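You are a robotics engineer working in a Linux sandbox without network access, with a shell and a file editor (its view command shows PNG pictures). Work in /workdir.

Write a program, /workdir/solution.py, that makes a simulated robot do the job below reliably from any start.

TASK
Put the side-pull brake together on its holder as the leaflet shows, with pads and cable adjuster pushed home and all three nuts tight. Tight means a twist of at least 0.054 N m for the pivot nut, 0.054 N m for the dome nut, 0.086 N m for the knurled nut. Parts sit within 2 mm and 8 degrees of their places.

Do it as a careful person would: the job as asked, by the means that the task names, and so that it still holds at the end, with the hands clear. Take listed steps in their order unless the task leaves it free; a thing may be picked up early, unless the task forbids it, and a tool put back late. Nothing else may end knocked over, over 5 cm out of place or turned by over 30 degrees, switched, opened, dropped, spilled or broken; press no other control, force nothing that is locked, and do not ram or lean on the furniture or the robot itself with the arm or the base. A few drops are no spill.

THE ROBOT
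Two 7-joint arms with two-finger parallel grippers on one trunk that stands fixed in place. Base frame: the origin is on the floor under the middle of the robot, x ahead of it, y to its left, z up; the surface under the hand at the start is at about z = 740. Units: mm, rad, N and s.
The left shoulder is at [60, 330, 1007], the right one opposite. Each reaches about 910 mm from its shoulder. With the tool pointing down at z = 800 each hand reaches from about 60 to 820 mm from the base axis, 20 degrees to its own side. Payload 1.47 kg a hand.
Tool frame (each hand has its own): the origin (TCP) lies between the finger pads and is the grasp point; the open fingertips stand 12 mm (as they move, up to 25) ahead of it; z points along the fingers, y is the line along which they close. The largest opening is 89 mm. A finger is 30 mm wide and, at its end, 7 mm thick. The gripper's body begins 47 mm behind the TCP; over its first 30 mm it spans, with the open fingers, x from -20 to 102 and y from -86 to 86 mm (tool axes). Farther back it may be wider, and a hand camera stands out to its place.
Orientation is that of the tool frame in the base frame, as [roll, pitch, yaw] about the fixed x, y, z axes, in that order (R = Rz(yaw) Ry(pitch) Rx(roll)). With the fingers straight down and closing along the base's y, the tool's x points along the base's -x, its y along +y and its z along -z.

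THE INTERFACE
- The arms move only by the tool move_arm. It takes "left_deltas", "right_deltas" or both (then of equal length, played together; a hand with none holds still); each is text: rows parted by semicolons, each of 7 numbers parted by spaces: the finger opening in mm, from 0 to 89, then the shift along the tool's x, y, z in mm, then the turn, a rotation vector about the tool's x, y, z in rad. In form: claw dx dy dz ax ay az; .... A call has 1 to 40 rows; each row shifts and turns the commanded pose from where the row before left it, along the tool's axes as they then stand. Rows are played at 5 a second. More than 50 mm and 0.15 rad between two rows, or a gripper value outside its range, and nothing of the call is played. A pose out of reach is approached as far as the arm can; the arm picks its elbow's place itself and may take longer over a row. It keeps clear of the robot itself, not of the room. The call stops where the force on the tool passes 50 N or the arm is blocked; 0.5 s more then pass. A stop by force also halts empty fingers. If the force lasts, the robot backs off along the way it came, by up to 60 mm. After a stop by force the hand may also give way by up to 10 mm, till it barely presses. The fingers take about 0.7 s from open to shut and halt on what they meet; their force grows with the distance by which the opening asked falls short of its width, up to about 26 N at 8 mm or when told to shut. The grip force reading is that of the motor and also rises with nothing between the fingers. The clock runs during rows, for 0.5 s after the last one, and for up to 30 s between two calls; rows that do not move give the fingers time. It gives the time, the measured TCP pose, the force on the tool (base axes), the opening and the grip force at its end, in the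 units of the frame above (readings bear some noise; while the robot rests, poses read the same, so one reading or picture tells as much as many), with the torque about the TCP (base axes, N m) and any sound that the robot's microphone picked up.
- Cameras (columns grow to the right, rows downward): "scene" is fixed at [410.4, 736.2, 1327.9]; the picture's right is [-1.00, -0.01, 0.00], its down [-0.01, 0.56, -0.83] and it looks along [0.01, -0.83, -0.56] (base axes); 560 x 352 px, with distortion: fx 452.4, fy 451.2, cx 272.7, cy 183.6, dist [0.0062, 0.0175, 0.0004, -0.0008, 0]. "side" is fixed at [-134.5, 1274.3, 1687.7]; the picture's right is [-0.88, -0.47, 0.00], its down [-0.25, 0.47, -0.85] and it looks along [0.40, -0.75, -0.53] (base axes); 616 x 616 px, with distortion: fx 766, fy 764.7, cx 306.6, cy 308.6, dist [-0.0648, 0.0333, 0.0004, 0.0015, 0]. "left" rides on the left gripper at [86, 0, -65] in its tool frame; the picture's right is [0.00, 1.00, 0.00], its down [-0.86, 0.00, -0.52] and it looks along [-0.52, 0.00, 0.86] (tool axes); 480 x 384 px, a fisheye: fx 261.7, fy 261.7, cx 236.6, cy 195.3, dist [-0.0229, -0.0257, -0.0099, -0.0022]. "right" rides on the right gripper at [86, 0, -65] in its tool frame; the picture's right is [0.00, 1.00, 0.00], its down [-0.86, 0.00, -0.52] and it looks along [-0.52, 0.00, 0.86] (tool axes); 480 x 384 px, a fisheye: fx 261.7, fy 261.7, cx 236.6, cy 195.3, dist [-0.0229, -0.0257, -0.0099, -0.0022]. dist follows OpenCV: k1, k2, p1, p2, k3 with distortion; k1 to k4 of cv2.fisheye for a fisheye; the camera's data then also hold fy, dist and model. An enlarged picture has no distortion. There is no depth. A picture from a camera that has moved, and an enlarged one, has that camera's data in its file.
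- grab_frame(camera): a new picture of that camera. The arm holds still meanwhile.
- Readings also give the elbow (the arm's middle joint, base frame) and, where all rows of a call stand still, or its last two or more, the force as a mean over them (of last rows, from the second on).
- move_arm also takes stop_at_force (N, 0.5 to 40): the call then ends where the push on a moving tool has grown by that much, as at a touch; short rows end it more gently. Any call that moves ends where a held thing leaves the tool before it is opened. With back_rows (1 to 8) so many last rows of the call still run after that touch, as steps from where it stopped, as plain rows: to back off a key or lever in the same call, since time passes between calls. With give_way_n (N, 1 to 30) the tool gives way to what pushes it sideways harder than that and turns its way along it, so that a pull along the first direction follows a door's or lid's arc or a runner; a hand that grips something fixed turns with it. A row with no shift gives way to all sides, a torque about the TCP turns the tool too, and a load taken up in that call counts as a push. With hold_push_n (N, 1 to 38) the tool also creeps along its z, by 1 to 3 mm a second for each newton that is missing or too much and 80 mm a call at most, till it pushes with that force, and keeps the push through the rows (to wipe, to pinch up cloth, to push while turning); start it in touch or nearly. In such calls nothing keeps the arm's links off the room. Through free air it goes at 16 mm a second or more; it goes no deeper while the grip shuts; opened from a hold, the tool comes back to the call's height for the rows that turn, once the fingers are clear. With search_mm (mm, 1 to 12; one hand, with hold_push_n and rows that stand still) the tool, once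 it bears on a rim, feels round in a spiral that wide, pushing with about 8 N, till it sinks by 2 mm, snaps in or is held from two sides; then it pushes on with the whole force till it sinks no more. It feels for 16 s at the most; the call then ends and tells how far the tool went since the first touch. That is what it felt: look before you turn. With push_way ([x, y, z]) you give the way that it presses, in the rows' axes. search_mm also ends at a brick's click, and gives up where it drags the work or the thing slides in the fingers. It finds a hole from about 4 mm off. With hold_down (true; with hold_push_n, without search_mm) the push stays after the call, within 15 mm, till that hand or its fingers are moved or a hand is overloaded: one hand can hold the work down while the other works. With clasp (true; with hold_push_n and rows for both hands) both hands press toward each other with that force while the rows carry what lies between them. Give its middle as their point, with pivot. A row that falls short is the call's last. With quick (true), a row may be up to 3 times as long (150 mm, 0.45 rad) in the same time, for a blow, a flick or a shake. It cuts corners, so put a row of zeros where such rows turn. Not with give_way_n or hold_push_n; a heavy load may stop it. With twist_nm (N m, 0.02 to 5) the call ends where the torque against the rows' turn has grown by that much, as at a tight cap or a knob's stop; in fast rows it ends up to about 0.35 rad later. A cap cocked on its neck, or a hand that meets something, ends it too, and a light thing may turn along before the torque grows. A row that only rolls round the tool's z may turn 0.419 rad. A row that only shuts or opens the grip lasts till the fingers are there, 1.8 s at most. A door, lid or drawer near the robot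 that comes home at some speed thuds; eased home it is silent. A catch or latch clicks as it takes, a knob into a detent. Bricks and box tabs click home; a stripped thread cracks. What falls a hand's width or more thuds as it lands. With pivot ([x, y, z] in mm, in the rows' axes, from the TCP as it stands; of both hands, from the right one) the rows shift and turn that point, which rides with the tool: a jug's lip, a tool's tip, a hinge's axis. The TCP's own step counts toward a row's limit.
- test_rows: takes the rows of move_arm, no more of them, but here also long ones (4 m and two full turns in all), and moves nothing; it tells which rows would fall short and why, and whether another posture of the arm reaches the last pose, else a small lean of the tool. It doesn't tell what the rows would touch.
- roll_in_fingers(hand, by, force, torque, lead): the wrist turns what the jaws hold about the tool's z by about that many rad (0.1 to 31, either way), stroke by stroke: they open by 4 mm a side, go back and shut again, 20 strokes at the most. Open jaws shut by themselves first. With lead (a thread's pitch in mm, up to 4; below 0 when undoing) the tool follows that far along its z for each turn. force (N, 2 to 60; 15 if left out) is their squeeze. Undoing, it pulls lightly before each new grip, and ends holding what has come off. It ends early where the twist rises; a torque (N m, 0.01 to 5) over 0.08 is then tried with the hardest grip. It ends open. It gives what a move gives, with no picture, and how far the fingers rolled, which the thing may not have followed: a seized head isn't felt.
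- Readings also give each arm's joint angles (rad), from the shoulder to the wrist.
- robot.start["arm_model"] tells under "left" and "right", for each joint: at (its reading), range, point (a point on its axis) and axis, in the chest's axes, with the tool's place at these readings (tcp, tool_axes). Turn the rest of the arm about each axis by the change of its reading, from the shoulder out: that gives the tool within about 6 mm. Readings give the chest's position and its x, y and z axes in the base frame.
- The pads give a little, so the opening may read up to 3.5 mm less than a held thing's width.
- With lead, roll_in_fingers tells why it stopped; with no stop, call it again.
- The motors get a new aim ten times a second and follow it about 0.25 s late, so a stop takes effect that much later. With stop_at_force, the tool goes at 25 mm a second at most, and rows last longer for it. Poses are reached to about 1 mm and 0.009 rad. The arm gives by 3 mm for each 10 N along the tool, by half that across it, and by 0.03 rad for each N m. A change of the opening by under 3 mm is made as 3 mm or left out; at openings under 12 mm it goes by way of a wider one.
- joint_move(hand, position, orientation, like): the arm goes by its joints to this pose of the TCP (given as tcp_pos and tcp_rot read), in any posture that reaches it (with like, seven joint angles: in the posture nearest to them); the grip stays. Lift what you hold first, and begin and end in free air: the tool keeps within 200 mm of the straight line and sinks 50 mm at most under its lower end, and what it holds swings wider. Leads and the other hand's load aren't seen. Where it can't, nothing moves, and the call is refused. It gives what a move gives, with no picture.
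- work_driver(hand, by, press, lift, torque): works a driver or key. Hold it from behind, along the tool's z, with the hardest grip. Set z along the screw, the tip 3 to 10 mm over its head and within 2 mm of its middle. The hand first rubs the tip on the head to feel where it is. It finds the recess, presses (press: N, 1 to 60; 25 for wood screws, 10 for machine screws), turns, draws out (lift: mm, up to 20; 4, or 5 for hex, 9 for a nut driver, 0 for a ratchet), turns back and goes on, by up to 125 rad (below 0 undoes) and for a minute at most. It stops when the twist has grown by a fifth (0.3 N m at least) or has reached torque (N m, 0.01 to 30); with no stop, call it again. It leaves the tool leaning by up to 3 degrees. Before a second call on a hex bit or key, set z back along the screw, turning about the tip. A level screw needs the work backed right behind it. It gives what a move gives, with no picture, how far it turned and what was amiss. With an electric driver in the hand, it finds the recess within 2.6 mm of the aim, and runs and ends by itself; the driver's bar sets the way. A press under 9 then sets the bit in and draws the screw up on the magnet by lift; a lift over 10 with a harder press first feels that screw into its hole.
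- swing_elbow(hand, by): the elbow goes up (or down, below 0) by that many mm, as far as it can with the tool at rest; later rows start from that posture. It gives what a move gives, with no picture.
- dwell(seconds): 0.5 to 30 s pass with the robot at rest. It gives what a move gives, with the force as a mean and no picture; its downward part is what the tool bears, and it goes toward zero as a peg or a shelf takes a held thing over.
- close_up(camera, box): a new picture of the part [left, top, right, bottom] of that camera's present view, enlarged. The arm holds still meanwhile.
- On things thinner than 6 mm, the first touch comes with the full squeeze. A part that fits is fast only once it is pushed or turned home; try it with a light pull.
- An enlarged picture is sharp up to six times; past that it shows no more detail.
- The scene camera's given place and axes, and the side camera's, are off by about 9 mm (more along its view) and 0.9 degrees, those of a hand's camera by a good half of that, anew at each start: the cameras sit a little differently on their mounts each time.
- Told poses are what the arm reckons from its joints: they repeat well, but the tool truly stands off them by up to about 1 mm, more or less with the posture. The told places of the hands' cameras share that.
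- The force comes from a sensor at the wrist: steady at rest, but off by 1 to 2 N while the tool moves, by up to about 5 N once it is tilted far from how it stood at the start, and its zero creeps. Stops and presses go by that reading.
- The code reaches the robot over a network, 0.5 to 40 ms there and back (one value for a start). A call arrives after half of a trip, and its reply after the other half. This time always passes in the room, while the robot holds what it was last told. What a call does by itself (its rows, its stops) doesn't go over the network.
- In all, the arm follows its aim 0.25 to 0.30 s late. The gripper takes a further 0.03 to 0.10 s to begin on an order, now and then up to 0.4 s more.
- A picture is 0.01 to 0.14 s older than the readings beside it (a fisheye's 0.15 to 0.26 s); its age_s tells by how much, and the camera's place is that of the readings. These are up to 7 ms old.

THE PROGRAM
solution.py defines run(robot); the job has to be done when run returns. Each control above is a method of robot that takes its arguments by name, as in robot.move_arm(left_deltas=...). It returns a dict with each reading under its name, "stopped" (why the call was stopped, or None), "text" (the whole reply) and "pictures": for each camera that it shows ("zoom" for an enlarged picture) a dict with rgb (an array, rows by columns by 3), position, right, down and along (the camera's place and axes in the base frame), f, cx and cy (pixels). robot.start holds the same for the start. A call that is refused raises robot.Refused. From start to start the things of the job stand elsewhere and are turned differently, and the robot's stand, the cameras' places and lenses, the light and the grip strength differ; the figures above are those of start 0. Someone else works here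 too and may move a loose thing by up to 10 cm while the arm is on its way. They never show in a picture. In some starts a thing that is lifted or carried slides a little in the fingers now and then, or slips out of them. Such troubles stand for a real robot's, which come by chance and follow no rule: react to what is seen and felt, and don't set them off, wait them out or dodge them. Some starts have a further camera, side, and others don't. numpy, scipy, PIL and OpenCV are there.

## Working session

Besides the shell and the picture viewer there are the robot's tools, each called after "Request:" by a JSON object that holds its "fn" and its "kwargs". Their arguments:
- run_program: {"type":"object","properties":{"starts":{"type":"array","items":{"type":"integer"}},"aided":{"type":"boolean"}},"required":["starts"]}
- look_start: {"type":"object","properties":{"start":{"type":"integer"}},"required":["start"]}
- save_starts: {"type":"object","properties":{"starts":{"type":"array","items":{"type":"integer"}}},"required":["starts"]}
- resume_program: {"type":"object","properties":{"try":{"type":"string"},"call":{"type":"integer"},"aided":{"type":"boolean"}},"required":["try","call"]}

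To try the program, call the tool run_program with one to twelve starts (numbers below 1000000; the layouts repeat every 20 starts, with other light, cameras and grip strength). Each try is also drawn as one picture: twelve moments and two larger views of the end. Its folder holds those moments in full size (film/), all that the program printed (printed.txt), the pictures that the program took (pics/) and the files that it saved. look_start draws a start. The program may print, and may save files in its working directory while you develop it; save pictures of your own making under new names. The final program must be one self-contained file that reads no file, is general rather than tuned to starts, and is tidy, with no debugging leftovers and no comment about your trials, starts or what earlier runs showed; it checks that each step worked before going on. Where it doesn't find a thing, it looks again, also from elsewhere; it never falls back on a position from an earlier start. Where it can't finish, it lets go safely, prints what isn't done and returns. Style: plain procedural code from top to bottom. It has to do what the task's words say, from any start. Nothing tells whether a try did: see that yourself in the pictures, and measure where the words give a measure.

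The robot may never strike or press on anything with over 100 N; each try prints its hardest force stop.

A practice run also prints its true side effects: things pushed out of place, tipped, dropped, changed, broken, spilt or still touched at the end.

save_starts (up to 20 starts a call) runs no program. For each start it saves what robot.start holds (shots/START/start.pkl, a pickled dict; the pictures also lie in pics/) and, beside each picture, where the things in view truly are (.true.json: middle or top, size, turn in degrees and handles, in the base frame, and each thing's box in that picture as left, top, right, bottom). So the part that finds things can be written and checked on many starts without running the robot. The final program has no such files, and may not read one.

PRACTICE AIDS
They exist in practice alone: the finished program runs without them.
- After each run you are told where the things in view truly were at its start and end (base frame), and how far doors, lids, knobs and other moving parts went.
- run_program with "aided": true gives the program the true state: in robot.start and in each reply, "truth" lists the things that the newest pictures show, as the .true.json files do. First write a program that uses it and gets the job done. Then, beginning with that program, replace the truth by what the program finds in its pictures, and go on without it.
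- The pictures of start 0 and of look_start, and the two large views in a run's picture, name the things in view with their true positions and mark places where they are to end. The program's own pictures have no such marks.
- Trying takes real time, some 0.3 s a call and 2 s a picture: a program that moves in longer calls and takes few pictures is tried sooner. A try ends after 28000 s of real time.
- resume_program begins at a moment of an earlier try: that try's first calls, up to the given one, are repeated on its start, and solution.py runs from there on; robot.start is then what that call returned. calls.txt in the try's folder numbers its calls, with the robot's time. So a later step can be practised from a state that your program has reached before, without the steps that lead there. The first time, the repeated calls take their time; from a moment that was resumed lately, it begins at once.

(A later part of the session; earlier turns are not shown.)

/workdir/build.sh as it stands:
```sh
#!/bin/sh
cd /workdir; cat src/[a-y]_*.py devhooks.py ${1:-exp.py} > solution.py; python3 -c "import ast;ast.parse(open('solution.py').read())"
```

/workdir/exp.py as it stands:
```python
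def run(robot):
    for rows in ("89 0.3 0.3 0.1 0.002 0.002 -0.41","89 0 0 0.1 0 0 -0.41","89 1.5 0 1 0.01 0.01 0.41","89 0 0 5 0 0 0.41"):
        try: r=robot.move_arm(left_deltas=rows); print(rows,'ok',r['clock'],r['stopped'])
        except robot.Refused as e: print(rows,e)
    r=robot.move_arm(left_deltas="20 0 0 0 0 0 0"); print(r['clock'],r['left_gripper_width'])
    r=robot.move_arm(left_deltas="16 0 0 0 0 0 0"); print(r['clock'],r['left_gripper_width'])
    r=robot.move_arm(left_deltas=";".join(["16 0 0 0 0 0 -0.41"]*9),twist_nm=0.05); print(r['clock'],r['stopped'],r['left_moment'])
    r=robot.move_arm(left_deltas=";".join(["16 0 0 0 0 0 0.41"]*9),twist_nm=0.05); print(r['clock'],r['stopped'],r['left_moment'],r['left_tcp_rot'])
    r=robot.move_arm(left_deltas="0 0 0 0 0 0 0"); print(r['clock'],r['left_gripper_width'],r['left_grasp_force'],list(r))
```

```bash
cd /workdir; wc -l src/*.py devhooks.py dev.py exp.py build.sh; cat src/a_geom.py src/b_fit.py
```

```text
  144 src/a_geom.py
  138 src/b_fit.py
  179 src/c_models.py
  154 src/d_motion.py
  155 src/e_look.py
  227 src/f_find.py
  221 src/g_plan.py
  238 src/h_work.py
   42 src/i_job.py
   36 devhooks.py
   73 dev.py
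    9 exp.py
    2 build.sh
 1618 total
from types import SimpleNamespace

import numpy as np
import cv2
from scipy.interpolate import CubicSpline
from scipy.spatial.transform import Rotation

X, Y, Z = np.eye(3)


# ---------------------------------------------------------------- frames

def unit(v):
    v = np.asarray(v, float)
    return v / np.maximum(np.linalg.norm(v, axis=-1, keepdims=True), 1e-12)


def frame(p=(0, 0, 0), R=None):
    T = np.eye(4)
    T[:3, 3] = p
    if R is not None:
        T[:3, :3] = R
    return T


def shift(x=0.0, y=0.0, z=0.0):
    return frame((x, y, z))


def turn(axis, angle=1.0):
    return frame(R=cv2.Rodrigues(np.asarray(axis, float) * angle)[0])


def nudge(v):
    """The frame of a shift v[:3] and a rotation vector v[3:]."""
    return frame(v[:3], cv2.Rodrigues(np.array(v[3:6], float))[0])


def inv(T):
    return frame(-T[:3, :3].T @ T[:3, 3], T[:3, :3].T)


def apply(T, points):
    return np.asarray(points, float) @ T[:3, :3].T + T[:3, 3]


def rotvec(T):
    return Rotation.from_matrix(T[:3, :3]).as_rotvec()


def wrap(angle):
    return (angle + np.pi) % (2 * np.pi) - np.pi


def heading(v):
    return np.arctan2(v[1], v[0])


def tilt(T):
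    return np.arccos(np.clip(T[2, 2], -1, 1))


def swing(a, b):
    """The shortest rotation that takes direction a to direction b."""
    a, b = unit(a), unit(b)
    axis = np.cross(a, b)
    if np.linalg.norm(axis) < 1e-9:
        axis = np.cross(a, X if abs(a[0]) < 0.9 else Y)
    return turn(unit(axis), np.arccos(np.clip(a @ b, -1, 1)))


# ---------------------------------------------------------------- shapes
# A shape is a list of lofts; a loft is an array of rings (rings x corners x 3) with convex bands between them.

def lathe(profile, T=np.eye(4), n=24, phase=0.0):
    """A body of revolution about the z axis of T from (radius, height) pairs; n = 6 gives a hexagon."""
    a = phase + np.arange(n) * 2 * np.pi / n
    grow = 1.0 if n < 12 else 2 / (1 + np.cos(np.pi / n))
    return apply(T, [np.c_[grow * r * np.cos(a), grow * r * np.sin(a), np.full(n, z)] for r, z in profile])


def post(x, y, r, z0, z1, n=24):
    return lathe([(r, z0), (r, z1)], shift(x, y), n)


def prism(outline, z0, z1, T=np.eye(4)):
    return apply(T, [np.c_[outline, np.full(len(outline), z)] for z in (z0, z1)])


def box(x0, x1, y0, y1, z0, z1):
    return prism([(x0, y0), (x1, y0), (x1, y1), (x0, y1)], z0, z1)


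def tube(knots, bands=10, n=12):
    """A bent bar of oval section through knots (x, y, z, half width, half height)."""
    spline = CubicSpline(np.linspace(0, 1, len(knots)), np.array(knots, float))
    s = np.linspace(0, 1, bands + 1)
    k, along = spline(s), unit(spline(s, 1)[:, :3])
    side = unit(np.cross(Z, along))
    up = np.cross(along, side)
    a = np.arange(n)[None, :, None] * 2 * np.pi / n
    return k[:, None, :3] + (side * k[:, 3:4])[:, None] * np.cos(a) + (up * k[:, 4:5])[:, None] * np.sin(a)


def placed(T, shape):
    return [apply(T, loft) for loft in shape]


def mesh(shape, holes=()):
    """Edges (ends and the normals of both faces) and convex blocks of a shape; holes are rims (frame, radius)."""
    edges, blocks = [], []
    for rings in shape:
        nxt = np.roll(rings, -1, 1)
        middle = rings.mean(1, keepdims=True)
        flat = unit(np.cross(rings - middle, nxt - middle).sum(1, keepdims=True))
        way = np.sign(((middle[-1] - middle[0]) * flat.mean(0)).sum())
        flat = way * flat
        side = way * unit(np.cross(nxt[1:] - rings[:-1], rings[1:] - nxt[:-1]))
        ones = np.ones((1, rings.shape[1], 1))
        below, above = np.concatenate([-flat[:1] * ones, side]), np.concatenate([side, flat[-1:] * ones])
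        edges.append(np.stack([rings[:-1], rings[1:], np.roll(side, 1, 1), side], 2).reshape(-1, 4, 3))
        edges.append(np.stack([rings, nxt, below, above], 2).reshape(-1, 4, 3))
        for k in range(len(side)):
            normals = np.concatenate([side[k], -flat[k], flat[k + 1]])
            reach = (normals @ rings[k:k + 2].reshape(-1, 3).T).max(1)
            blocks.append(np.c_[normals, reach][np.arange(26) % len(normals)])
    for T, radius in holes:
        rim = lathe([(radius, 0)], T)[0]
        up = np.tile(T[:3, 2], (len(rim), 1))
        edges.append(np.stack([rim, np.roll(rim, -1, 0), up, np.zeros_like(up)], 1))
    return {"shape": shape, "edges": np.concatenate(edges), "blocks": np.array(blocks, np.float32)}


def hidden(points, eye, blocks, slack=0.15):
    """Which points are behind one of the convex blocks, as seen from eye."""
    if len(points) == 0:
        return np.zeros(0, bool)
    normals = blocks[..., :3]
    room = (blocks[..., 3] - slack - normals @ eye.astype(np.float32))[..., None]
    rate = normals @ (points - eye).T.astype(np.float32)
    t = room / np.where(np.abs(rate) < 1e-6, np.float32(1e-6), rate)
    enter = np.where(rate < 0, t, 0).max(1)
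    leave = np.where(rate >= 0, t, 1).min(1)
    return (enter < np.minimum(leave, 1)).any(0)


# ---------------------------------------------------------------- fitting shapes to pictures
# A view is a dict: rgb, f, cx, cy and cam, the camera's frame (x right, y down, z along) in the base frame.

def project(view, points):
    """Pixels of points that are given in the camera's frame."""
    return points[..., :2] / np.maximum(points[..., 2:], 1.0) * view["f"] + (view["cx"], view["cy"])


def pixels(view, points):
    return project(view, apply(inv(view["cam"]), points))


def on_level(view, uv, z):
    """Where the rays through pixels uv meet the level plane at height z."""
    uv = np.asarray(uv, float)
    rays = np.concatenate([(uv - (view["cx"], view["cy"])) / view["f"], np.ones(uv.shape[:-1] + (1,))], -1)
    rays = rays @ view["cam"][:3, :3].T
    eye = view["cam"][:3, 3]
    return eye + rays * ((z - eye[2]) / np.minimum(rays[..., 2:], -1e-3))


def tones(view):
    """The picture in lightness and two colour channels, with the dark range stretched."""
    if "tones" not in view:
        c = cv2.GaussianBlur(np.log(view["rgb"].astype(np.float32) + 25), (0, 0), 0.9)
        mix = np.array([[0.33, 0.34, 0.33], [1.0, -1.0, 0.0], [0.4, 0.4, -0.8]], np.float32)
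        view["tones"] = c @ mix.T
    return view["tones"]


def outline(view, model, T, covers=(), spacing=5.0):
    """Points on the visible edges of a model whose frame in the camera's frame is T.

    Returns their places on the model, their pixels, the edges' normals in the picture (outward on the
    silhouette), which of them are on the silhouette, and (edge index, share of its length).
    """
    edges = model["edges"]
    eye = inv(T)[:3, 3]
    sight = unit(eye - edges[:, :2].mean(1))
    f1, f2 = (edges[:, 2] * sight).sum(1), (edges[:, 3] * sight).sum(1)
    sharp = (edges[:, 2] * edges[:, 3]).sum(1) < 0.6
    rim = f1 * f2 < 0
    index = np.flatnonzero(rim | (sharp & (np.maximum(f1, f2) > 0.15)))
    ends = project(view, apply(T, edges[index, :2]))
    length = np.linalg.norm(ends[:, 1] - ends[:, 0], axis=1)
    total = np.cumsum(np.minimum(length, 2000))
    marks = np.arange(spacing / 2, total[-1], spacing)
    k = np.searchsorted(total, marks)
    share = 1 - (total[k] - marks) / np.minimum(length[k], 2000)
    e = edges[index[k]]
    points = e[:, 0] + (e[:, 1] - e[:, 0]) * share[:, None]
    seen = apply(T, points)
    uv = project(view, seen)
    h, w = view["rgb"].shape[:2]
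    keep = (uv[:, 0] > 4) & (uv[:, 0] < w - 5) & (uv[:, 1] > 4) & (uv[:, 1] < h - 5) & (seen[:, 2] > 20)
    keep[keep] = ~hidden(points[keep], eye, model["blocks"])
    for cover, C in covers:
        keep[keep] = ~hidden(apply(inv(C), seen[keep]), inv(C)[:3, 3], cover["blocks"], cover.get("slack", 0.15))
    normal = unit(ends[k, 1] - ends[k, 0])[:, ::-1] * (1, -1)
    outward = project(view, apply(T, points + 0.1 * (e[:, 2] + e[:, 3]))) - uv
    normal *= np.where((normal * outward).sum(1) < 0, -1, 1)[:, None]
    return points[keep], uv[keep], normal[keep], rim[index[k]][keep], (index[k][keep], share[keep])


def profiles(image, uv, normal, reach):
    """The image along each normal, from -reach to +reach pixels."""
    steps = np.arange(-reach, reach + 1)
    total = 0
    for aside in (-1.5, 0, 1.5):
        at = (uv + aside * normal[:, ::-1] * (1, -1))[:, None] + normal[:, None] * steps[:, None]
        total = total + cv2.remap(image, at.astype(np.float32), None, cv2.INTER_LINEAR, borderMode=cv2.BORDER_REPLICATE)
    return total / 3


def find_edges(view, uv, normal, reach):
    """For each point, how far along its normal the best edge lies, and how clear it is (0 to 1)."""
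    line = profiles(tones(view), uv, normal, reach + 2)
    slope = np.linalg.norm(line[:, 2:] - line[:, :-2], axis=2) / 2
    mid = slope[:, 1:-1]
    peak = (mid >= slope[:, :-2]) & (mid > slope[:, 2:])
    steps = np.arange(-reach, reach + 1)
    clear = mid ** 2 / (mid ** 2 + 0.03 ** 2)
    k = (peak * clear * mid ** 0.3 * np.exp(-1.2 * (steps / reach) ** 2)).argmax(1)
    i = np.arange(len(k))
    a, b, c = slope[i, k], slope[i, k + 1], slope[i, k + 2]
    fine = np.clip((a - c) / np.minimum(2 * (a - 2 * b + c), -1e-9), -0.5, 0.5)
    return steps[k] + fine, (clear * peak)[i, k]


def find_borders(share, uv, normal, reach):
    """As find_edges, for where a map of shares falls from high inside to low outside."""
    line = profiles(share, uv, normal, reach + 4)
    fall = sum(line[:, 4 - k:line.shape[1] - 4 - k] - line[:, 4 + k:line.shape[1] - 4 + k] for k in (1, 2, 3, 4)) / 4
    steps = np.arange(-reach, reach + 1)
    k = (fall * np.exp(-0.5 * (steps / reach) ** 2)).argmax(1)
    return steps[k], np.clip(1.5 * fall[np.arange(len(k)), k], 0, 1)


def fit(sights, start, spread, reaches=(12, 8, 5, 3, 3), spacing=5.0, colour=None):
    """Adjusts parameters until the models' edges lie on the pictures' edges.

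    sights(q) lists (view, model, the model's frame in the camera's frame, covers). spread is how far each
    parameter may be from start. With colour, silhouettes are laid on the borders of that map of the views.
    Returns the parameters and the share of the edges that were found.
    """
    q, spread = np.array(start, float), np.array(spread, float)
    quality = 0.0
    for reach in reaches:
        found = []
        for view, model, T, covers in sights(q):
            points, uv, normal, rim = outline(view, model, T, covers, spacing)[:4]
            if len(uv) == 0:
                offset = clear = np.zeros(0)
            elif colour:
                offset, clear = find_borders(view[colour], uv, normal, reach)
                clear = clear * rim
            else:
                offset, clear = find_edges(view, uv, normal, reach)
            found.append((points, normal, (uv * normal).sum(1) + offset, clear))
        clear = np.concatenate([f[3] for f in found])
        if len(clear) < 12:
            return q, 0.0

        def misses(p):
            return np.concatenate([(project(s[0], apply(s[2], f[0])) * f[1]).sum(1) - f[2]
                                   for s, f in zip(sights(p), found)])

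        miss = misses(q)
        J = np.stack([(misses(q + 1e-4 * spread * d) - miss) * 1e4 for d in np.eye(len(q))], 1)
        step = np.zeros(len(q))
        for width in (0.6 * reach, 0.4 * reach, 0.25 * reach, 0.25 * reach):
            weight = 0.1 * clear / (1 + ((miss + J @ step) / width) ** 2) ** 2
            step = -np.linalg.solve((J.T * weight) @ J + np.eye(len(q)), (J.T * weight) @ miss + (q - start) / spread)
        q = q + step * spread
        quality = float(np.mean(clear * np.exp(-0.5 * ((miss + J @ step) / 1.2) ** 2)))
    return q, quality
```

```bash
cd /workdir; cat src/c_models.py src/d_motion.py
```

```text
# ---------------------------------------------------------------- the things of the job
# Site frame: its origin is where the pivot bolt's axis meets the board's top, x points from the rim block to the
# bolt, z up. A part's frame has its origin under the middle of its hole and stands as the site frame does once
# the part is fitted. All in mm.

PLATE_TOP, BOLT_TOP, SHOE_TOP, STUD_TOP, BOARD_THICK = 18.0, 60.0, 18.0, 17.0, 9.0
PLATE = (-75, 47, -62, 74)
BOARD = (-180, 100, -245, 245)
STUD = (-4.3, 56.5)
SHOE_X, SHOE_BACK = -52.2, 23.8
ALONG_X = turn(Y, np.pi / 2)
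BARREL = shift(36.0, 56.5, 2.8) @ ALONG_X
PEGS = {"first brass washer": (-15, 125), "nylon washer": (-15, 170), "second brass washer": (-15, 215),
        "cable washer": (-75, 125), "dome nut": (-75, 170), "pivot nut": (-75, 215), "return spring": (60, 140)}
PEG_TOP = 8.0
TIGHT = {"nut": 0.054, "dome": 0.054, "knurled": 0.086}
CRADLE = shift(-140.5, 215, 6.5)


def holder_shape():
    """The plate, the pivot bolt, the arms' rests, the rim block with its foot, the shoes' stops, the spring's pins."""
    x0, x1, y0, y1 = PLATE
    plate = np.array([box(x0 + bevel, x1 - bevel, y0 + bevel, y1 - bevel, z, z)[0]
                      for bevel, z in ((2.2, 0), (0, 2.2), (0, 16.55), (1.45, PLATE_TOP))])
    shape = [plate, lathe([(2.9, PLATE_TOP), (2.9, 58.95), (2.0, BOLT_TOP)]),
             post(-0.55, 42.15, 3.55, PLATE_TOP, 33.9), post(27.5, 34.1, 3.55, PLATE_TOP, 41.9),
             box(-59.8, -44.3, -9, 9, 19, 43.1), box(-60.15, -44.1, -17.05, 17.05, PLATE_TOP, 19)]
    for s in (-1, 1):
        shape.append(lathe([(2.2, PLATE_TOP), (2.2, 23.7), (1.8, 24.6)], shift(-52.1, s * 30.05), 16))
        shape.append(lathe([(1.8, PLATE_TOP), (1.8, 30), (1.4, 31)], shift(-26.15, s * 16.5), 16))
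    return shape


def rack_shape():
    """The pegs, stands and sockets on the board."""
    shape = [post(x, y, 4.5 if "nut" in name else 6, 0, PEG_TOP, 12) for name, (x, y) in PEGS.items()]
    for x, y, top, lever in ((65, -185.5, 16, (-0.5, 42.2)), (-66, -185.5, 24, (27.5, 34.2))):
        shape += [post(x, y, 7.5, 0, top, 12), post(x, y, 2.5, top, top + 4, 12),
                  post(x + lever[0], y + lever[1], 3.5, 0, top, 12)]
    for y in (95, 150):
        shape.append(box(-151, -129, y - 11.5, y + 11.5, 0, 8))
    return shape + [box(-140.5, -127.5, y, y + 2.5, 0, 3.5) for y in (206, 221.5)]


def shoe_shape(s, top):
    """The pad's shoe with the lug and nut behind it; s is the side of the rim that it is on."""
    shape = [box(SHOE_X - 8.1, SHOE_X + 8.1, *sorted((s * SHOE_BACK, s * 26)), top - 34, top),
             box(-60, -43.3, *sorted((s * 26, s * 30.3)), -0.6, 6.5),
             lathe([(4.1, 30.3), (4.1, 34.6)], shift(SHOE_X, 0, 3) @ turn(X, -s * np.pi / 2), 6, np.pi / 6)]
    for k in (-1, 1):
        wall = [(8.2, SHOE_BACK), (6.7, 17.55), (4.7, 17.55), (6.15, SHOE_BACK)]
        shape.append(prism([(SHOE_X + k * x, s * y) for x, y in wall], top - 34, top))
    return shape


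def ring(radius, height, hole, bevel=0.0, n=24):
    profile = [(radius, 0), (radius, height)]
    if bevel:
        profile = [(radius - bevel, 0), (radius, 1.45 * bevel), (radius, height - 1.45 * bevel), (radius - bevel, height)]
    return mesh([lathe(profile, n=n)], [(shift(z=height), hole), (turn(X, np.pi), hole)])


BOW = np.array([(-1.5, 5.1, 3, 6.5, 3.0), (-7.6, 19.4, 3, 6.5, 2.95), (-20.3, 31.0, 3, 5.8, 2.7),
                (-35.3, 32.4, 3, 5.0, 2.4), (-45.8, 28.1, 3, 4.0, 2.6)])
RED_BARS = [BOW * (1, -1, 1, 1, 1), np.array([(-0.2, 5.2, 3, 6.45, 2.85), (1.65, 21.3, 3, 6.05, 2.85),
                                              (0.35, 36.8, 3, 5.65, 2.6), (-3.4, 54, 3, 5.4, 2.6)])]
SILVER_BARS = [BOW, np.array([(3.3, 2.8, 3, 6.6, 3.0), (17.9, 16.4, 3, 6.05, 2.9), (27.1, 33.8, 3, 5.7, 2.6),
                              (30.2, 52, 2.8, 5.2, 2.65)])]
WIRE = np.array([(x, y, 3, 0.8, 0.8) for x, y in ((2.7, 6.9), (8.6, 12.6), (11, 19.4), (7.9, 26.2), (1.6, 27.9),
                                                   (-5.8, 25.1), (-14.5, 21.9), (-22.5, 21), (-30.8, 21))])
HUB, HUB_HOLES = post(0, 0, 8.95, 0.1, 5.8), [(shift(z=5.8), 3.3), (turn(X, np.pi), 3.3)]

HOLDER = mesh(holder_shape())
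RACK = mesh(rack_shape())
SLAB = mesh([box(*BOARD, -BOARD_THICK, -1.5)])
RED = [HUB, post(*STUD, 7.5, 0.1, 6), tube(RED_BARS[0]), tube(RED_BARS[1], 6)]
SILVER = [HUB, lathe([(6.75, -12), (6.75, 0)], BARREL), tube(SILVER_BARS[0]), tube(SILVER_BARS[1], 6)]
MODELS = {
    "holder": HOLDER,
    "spacer": ring(8.95, 8, 3.5, 0.3),
    "spring": mesh([post(0, 0, 7.9, 0, 6), tube(WIRE, 12, 6), tube(WIRE * (1, -1, 1, 1, 1), 12, 6)],
                   [(shift(z=6), 3.5), (turn(X, np.pi), 3.5)]),
    "brass": ring(8.25, 2, 3.4),
    "nylon": ring(8.4, 2, 3.3),
    "steel": ring(7.35, 2, 3.3),
    "red": mesh(RED + [lathe([(2.95, 6), (2.95, 15.9), (2.0, STUD_TOP)], shift(*STUD), 16)]
                + shoe_shape(-1, SHOE_TOP), HUB_HOLES),
    "silver": mesh(SILVER + shoe_shape(1, SHOE_TOP - 8),
                   HUB_HOLES + [(BARREL, 3.7), (BARREL @ shift(z=-12) @ turn(X, np.pi), 3.7)]),
    "nut": ring(5.8, 5, 3.25, n=6),
    "dome": mesh([lathe([(5.8, 0), (5.8, 5)], n=6),
                  lathe([(4.7, 5), (4.7, 6.3), (4.3, 8.1), (3.3, 9.6), (1.8, 10.65), (0.3, 11)], n=16)],
                 [(turn(X, np.pi), 3.25)]),
    "knurled": ring(7.9, 8, 3.3, 0.55),
    "pad": mesh([box(-6.5, 0.5, -4.5, 4.5, 0, 42), prism([(0.5, -4.5), (6.5, -6), (6.5, 6), (0.5, 4.5)], 0, 42)]),
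    "adjuster": mesh([lathe([(6.45, 0), (6.45, 13)], ALONG_X), lathe([(2, -17.8), (2.8, -16.9), (2.8, 0)], ALONG_X, 16)]),
}
MODELS["pad"]["edges"] = mesh([prism([(-6.5, -4.5), (0.5, -4.5), (6.5, -6), (6.5, 6), (0.5, 4.5), (-6.5, 4.5)], 0, 42)])["edges"]
COLOURS = {"spacer": "black", "spring": "black", "nut": "black", "pad": "black", "red": "red", "brass": "brass",
           "knurled": "brass", "adjuster": "brass", "nylon": "grey", "steel": "grey", "silver": "grey", "dome": "grey"}
for kind, model in MODELS.items():
    model["points"] = np.concatenate([loft.reshape(-1, 3) for loft in model["shape"]])
    model["middle"] = (model["points"].min(0) + model["points"].max(0)) / 2
    model["radius"] = np.linalg.norm(model["points"] - model["middle"], axis=1).max()
    model["painted"] = {"red": RED, "spring": model["shape"][:1]}.get(kind, model["shape"])


def resting_turns(kind, upset=False):
    """The ways in which a part may lie; with upset, the rarer ones."""
    def spin(T, span, step):
        return [turn(Z, np.radians(a)) @ T for a in np.arange(0, span, step)]

    upright, side = np.eye(4), turn(X, np.pi / 2)
    if kind in ("red", "silver"):
        rings = ((62, 12), (95, 14), (128, 12), (158, 7), (180, 1)) if upset else ((0, 1), (15, 6), (30, 12))
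        return [T for lean, n in rings for a in np.arange(n) * 2 * np.pi / n
                for T in spin(turn((np.cos(a), np.sin(a), 0), np.radians(lean)), 360, 15)]
    if kind == "pad":
        return (spin(upright, 360, 10) + spin(side @ turn(Z, -0.115), 360, 10)
                + spin(turn(Y, np.pi / 2), 180, 10) + spin(turn(Y, -np.pi / 2), 180, 10))
    if kind == "spring":
        return spin(upright, 360, 15)
    if kind == "adjuster":
        return [ALONG_X] + spin(upright, 360, 10)
    lying = spin(side, 360 if kind == "dome" else 180, 15) + spin(turn(X, 0.8), 360, 30)
    return lying + (spin(upright, 60, 15) if kind in ("nut", "dome") else [upright])


def floor_at(points):
    """The height of the table, the board or the holder's plate under points."""
    level = np.full(points.shape[:-1], -BOARD_THICK)
    for T, (x0, x1, y0, y1), top in ((np.eye(4), BOARD, 0), (world.holder.pose, PLATE, PLATE_TOP)):
        x, y = np.moveaxis((points[..., :2] - T[:2, 3]) @ T[:2, :2], -1, 0)
        level = np.where((x >= x0) & (x <= x1) & (y >= y0) & (y <= y1), top, level)
    return level


# ---------------------------------------------------------------- the hand

DOWN = frame(R=np.diag([-1.0, 1.0, -1.0]))
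LENS = frame((86.5, 0, -65), np.c_[Y, unit((-0.8557, 0, -0.5175)), unit((-0.5175, 0, 0.8557))])


def tip(opening):
    """How far the fingertips stand ahead of the TCP."""
    return -30.4 + np.sqrt(55.0 ** 2 - (opening / 2 - 8.7) ** 2)


def finger_model(opening):
    """Both fingers with their pads, in the tool's frame."""
    shape = []
    for half, end, near, far in ((15.5, tip(opening), 2.2, 7.25), (14.65, tip(opening) - 1.05, 0.15, 2.2)):
        corner = [(half - 2.2 + 2.2 * np.cos(a), end - 2.2 + 2.2 * np.sin(a)) for a in (0, np.pi / 4, np.pi / 2)]
        plate = [(half, end - 38)] + corner + [(-x, z) for x, z in corner[::-1]] + [(-half, end - 38)]
        shape += [prism(plate, s * (opening / 2 + near), s * (opening / 2 + far), turn(X, np.pi / 2)) for s in (-1, 1)]
    return mesh(shape)


def knuckle_model(opening):
    """Blocks that hold the linkage behind the fingertips and the gripper's body."""
    shape = [box(-40, 24, -60, 60, -90, -45)]
    for s in (-1, 1):
        shape.append(box(-13, 13, *sorted((s * (opening / 2 + 7), s * (opening / 2 + 16))), -40, tip(opening) - 11))
        shape.append(box(-17, 17, *sorted((s * (opening / 2 - 1), s * (opening / 2 + 42))), -60, tip(opening) - 27))
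    return mesh(shape)


def hand_boxes(opening):
    """The room that the hand takes: middles and half sizes of boxes in the tool's frame."""
    w, t = opening / 2, tip(opening)
    spans = [(-20, 22, -58, 58, -75, -46), (-42, 42, -62, 62, -260, -75), (40, 106, -19, 19, -125, -48)]
    for s in (-1, 1):
        for x, near, far, z0, z1 in ((15.3, 0, 7.3, t - 13, t), (15.3, 0, 13, t - 30, t - 13),
                                     (15.3, 0, 22, t - 45, t - 30), (17, 0, 42, -62, t - 45)):
            spans.append((-x, x, *sorted((s * (w + near), s * (w + far))), z0, z1))
    spans = np.array(spans, float).reshape(-1, 3, 2)
    return spans.mean(2), np.diff(spans, axis=2)[..., 0] / 2


# ---------------------------------------------------------------- moving

class Trouble(Exception):
    """A step did not go as planned; it is looked at again and retried."""


world = SimpleNamespace(robot=None, reply=None, hands=[], holder=None, parts=[], busy=None)
HOVER = 32.0
SIDE_STIFFNESS = 6.7


def note(*words):
    print(*words)


def new_hand(name):
    side = 1 if name == "left" else -1
    hand = SimpleNamespace(name=name, side=side, lens=np.eye(4), mount=LENS, bias=np.eye(4), site=None,
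                           opening=89.0, held=None, board=None, fisheye=world.reply["pictures"][name])
    hand.aim = tool(hand)
    return hand


def read(hand, what):
    return world.reply[f"{hand.name}_{what}"]


def told_tool(hand):
    return frame(read(hand, "tcp_pos"), Rotation.from_euler("xyz", read(hand, "tcp_rot")).as_matrix())


def tool(hand):
    """Where the tool is, in the same reckoning as the hand's camera."""
    T = told_tool(hand)
    return frame(T[:3, 3] + hand.bias[:3, 3], hand.bias[:3, :3] @ T[:3, :3])


def width(hand):
    return read(hand, "gripper_width")


def force(hand):
    return np.array(read(hand, "ft_force"))


def stance(position, yaw, way=-Z):
    """A tool frame: turned by yaw from the pose with the camera toward the robot, then leaned to point along way."""
    return shift(*position) @ swing(-Z, way) @ turn(Z, yaw) @ DOWN


def yaw_of(hand, T):
    """The yaw of a tool frame, counted within the range that this hand's wrist can go through."""
    yaw = heading(-(swing(T[:3, 2], -Z) @ T)[:3, 0])
    return hand.side * (2.5 + wrap(hand.side * yaw - 2.5))


def line(hand, start, goal, step, swivel):
    """Frames from start to goal, at most step mm and swivel rad apart."""
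    yaws = yaw_of(hand, start), yaw_of(hand, goal)
    lean = np.arccos(np.clip(start[:3, 2] @ goal[:3, 2], -1, 1))
    n = int(np.ceil(max(np.linalg.norm(goal[:3, 3] - start[:3, 3]) / step,
                        (abs(yaws[1] - yaws[0]) + lean) / swivel) - 1e-6))
    return [stance(start[:3, 3] + s * (goal[:3, 3] - start[:3, 3]), yaws[0] + s * (yaws[1] - yaws[0]),
                   start[:3, 2] + s * (goal[:3, 2] - start[:3, 2])) for s in np.arange(1, n + 1) / n]


def as_rows(hand, frames):
    """The rows that lead through frames, and the commanded pose after each."""
    rows, aims, aim = [], [], hand.aim
    for T in frames:
        step = inv(aim) @ T
        row = np.r_[step[:3, 3].round(1), rotvec(step).round(3)]
        aim = aim @ nudge(row)
        rows.append(" ".join(f"{v:.3f}" for v in (hand.opening, *row)))
        aims.append(aim)
    return rows, aims


def path(hand, goals, step, swivel):
    frames = [hand.aim]
    for goal in goals:
        frames += line(hand, frames[-1], goal, step, swivel)
    return frames[1:]


def reachable(hand, goals):
    frames = path(hand, goals, 400, 0.8) or [hand.aim]
    try:
        reply = world.robot.test_rows(**{f"{hand.name}_deltas": ";".join(as_rows(hand, frames)[0])})
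    except world.robot.Refused:
        return False
    return "every row is in reach" in reply["text"]


def play(hand, frames, **options):
    """Plays frames; returns why the arm stopped early, or None."""
    for first in range(0, len(frames), 40):
        rows, aims = as_rows(hand, frames[first:first + 40])
        start = hand.aim
        world.reply = world.robot.move_arm(**{f"{hand.name}_deltas": ";".join(rows)}, **options)
        stopped, now = world.reply["stopped"], tool(hand)
        hand.aim = aims[-1]
        miss, load = now[:3, 3] - hand.aim[:3, 3], np.linalg.norm(force(hand))
        if stopped and "stop_at_force" in options and np.abs(rotvec(inv(start) @ hand.aim)).max() < 0.02:
            way = unit(hand.aim[:3, 3] - start[:3, 3])
            hand.aim = shift(*way * (miss @ way)) @ hand.aim
        elif stopped or "hold_push_n" in options:
            hand.aim = now
        elif np.linalg.norm(miss) + 130 * np.linalg.norm(rotvec(inv(now) @ hand.aim)) > 9 + load:
            hand.aim = now
            return "the arm fell short"
        elif load < 2.5 and len(set(rows)) > 1:
            hand.aim = hand.aim @ nudge(0.3 * np.r_[(inv(hand.aim) @ now)[:3, 3], rotvec(inv(hand.aim) @ now)])
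        if stopped:
            return stopped
    return None


def move(hand, *goals, step=40.0):
    """Goes through goals in free air and comes to rest."""
    frames = path(hand, goals, step, 0.14)
    stopped = play(hand, frames + frames[-1:] * 2)
    if stopped:
        raise Trouble(stopped)


def set_fingers(hand, opening):
    rows = 3 + int(abs(opening - width(hand)) / 25)
    hand.opening = float(np.clip(opening, 0, 89))
    return play(hand, [hand.aim] * rows)


def raised(T, dz):
    return shift(z=dz) @ T


def route(hand, start, goal):
    """Goals that lead from start up, over everything on the board and down to goal."""
    level = hand.site[2, 3] + 140
    return [raised(T, max(level - T[2, 3], 0)) for T in (start, goal)] + [goal]


def park(hand):
    """Takes a hand up and off to its own side."""
    move(hand, raised(hand.aim, max(940 - hand.aim[2, 3], 0)), stance((330, hand.side * 470, 1000), hand.side))


def take_turn(hand):
    """Gives the room over the board to one hand."""
    if world.busy not in (None, hand):
        park(world.busy)
    world.busy = hand
```

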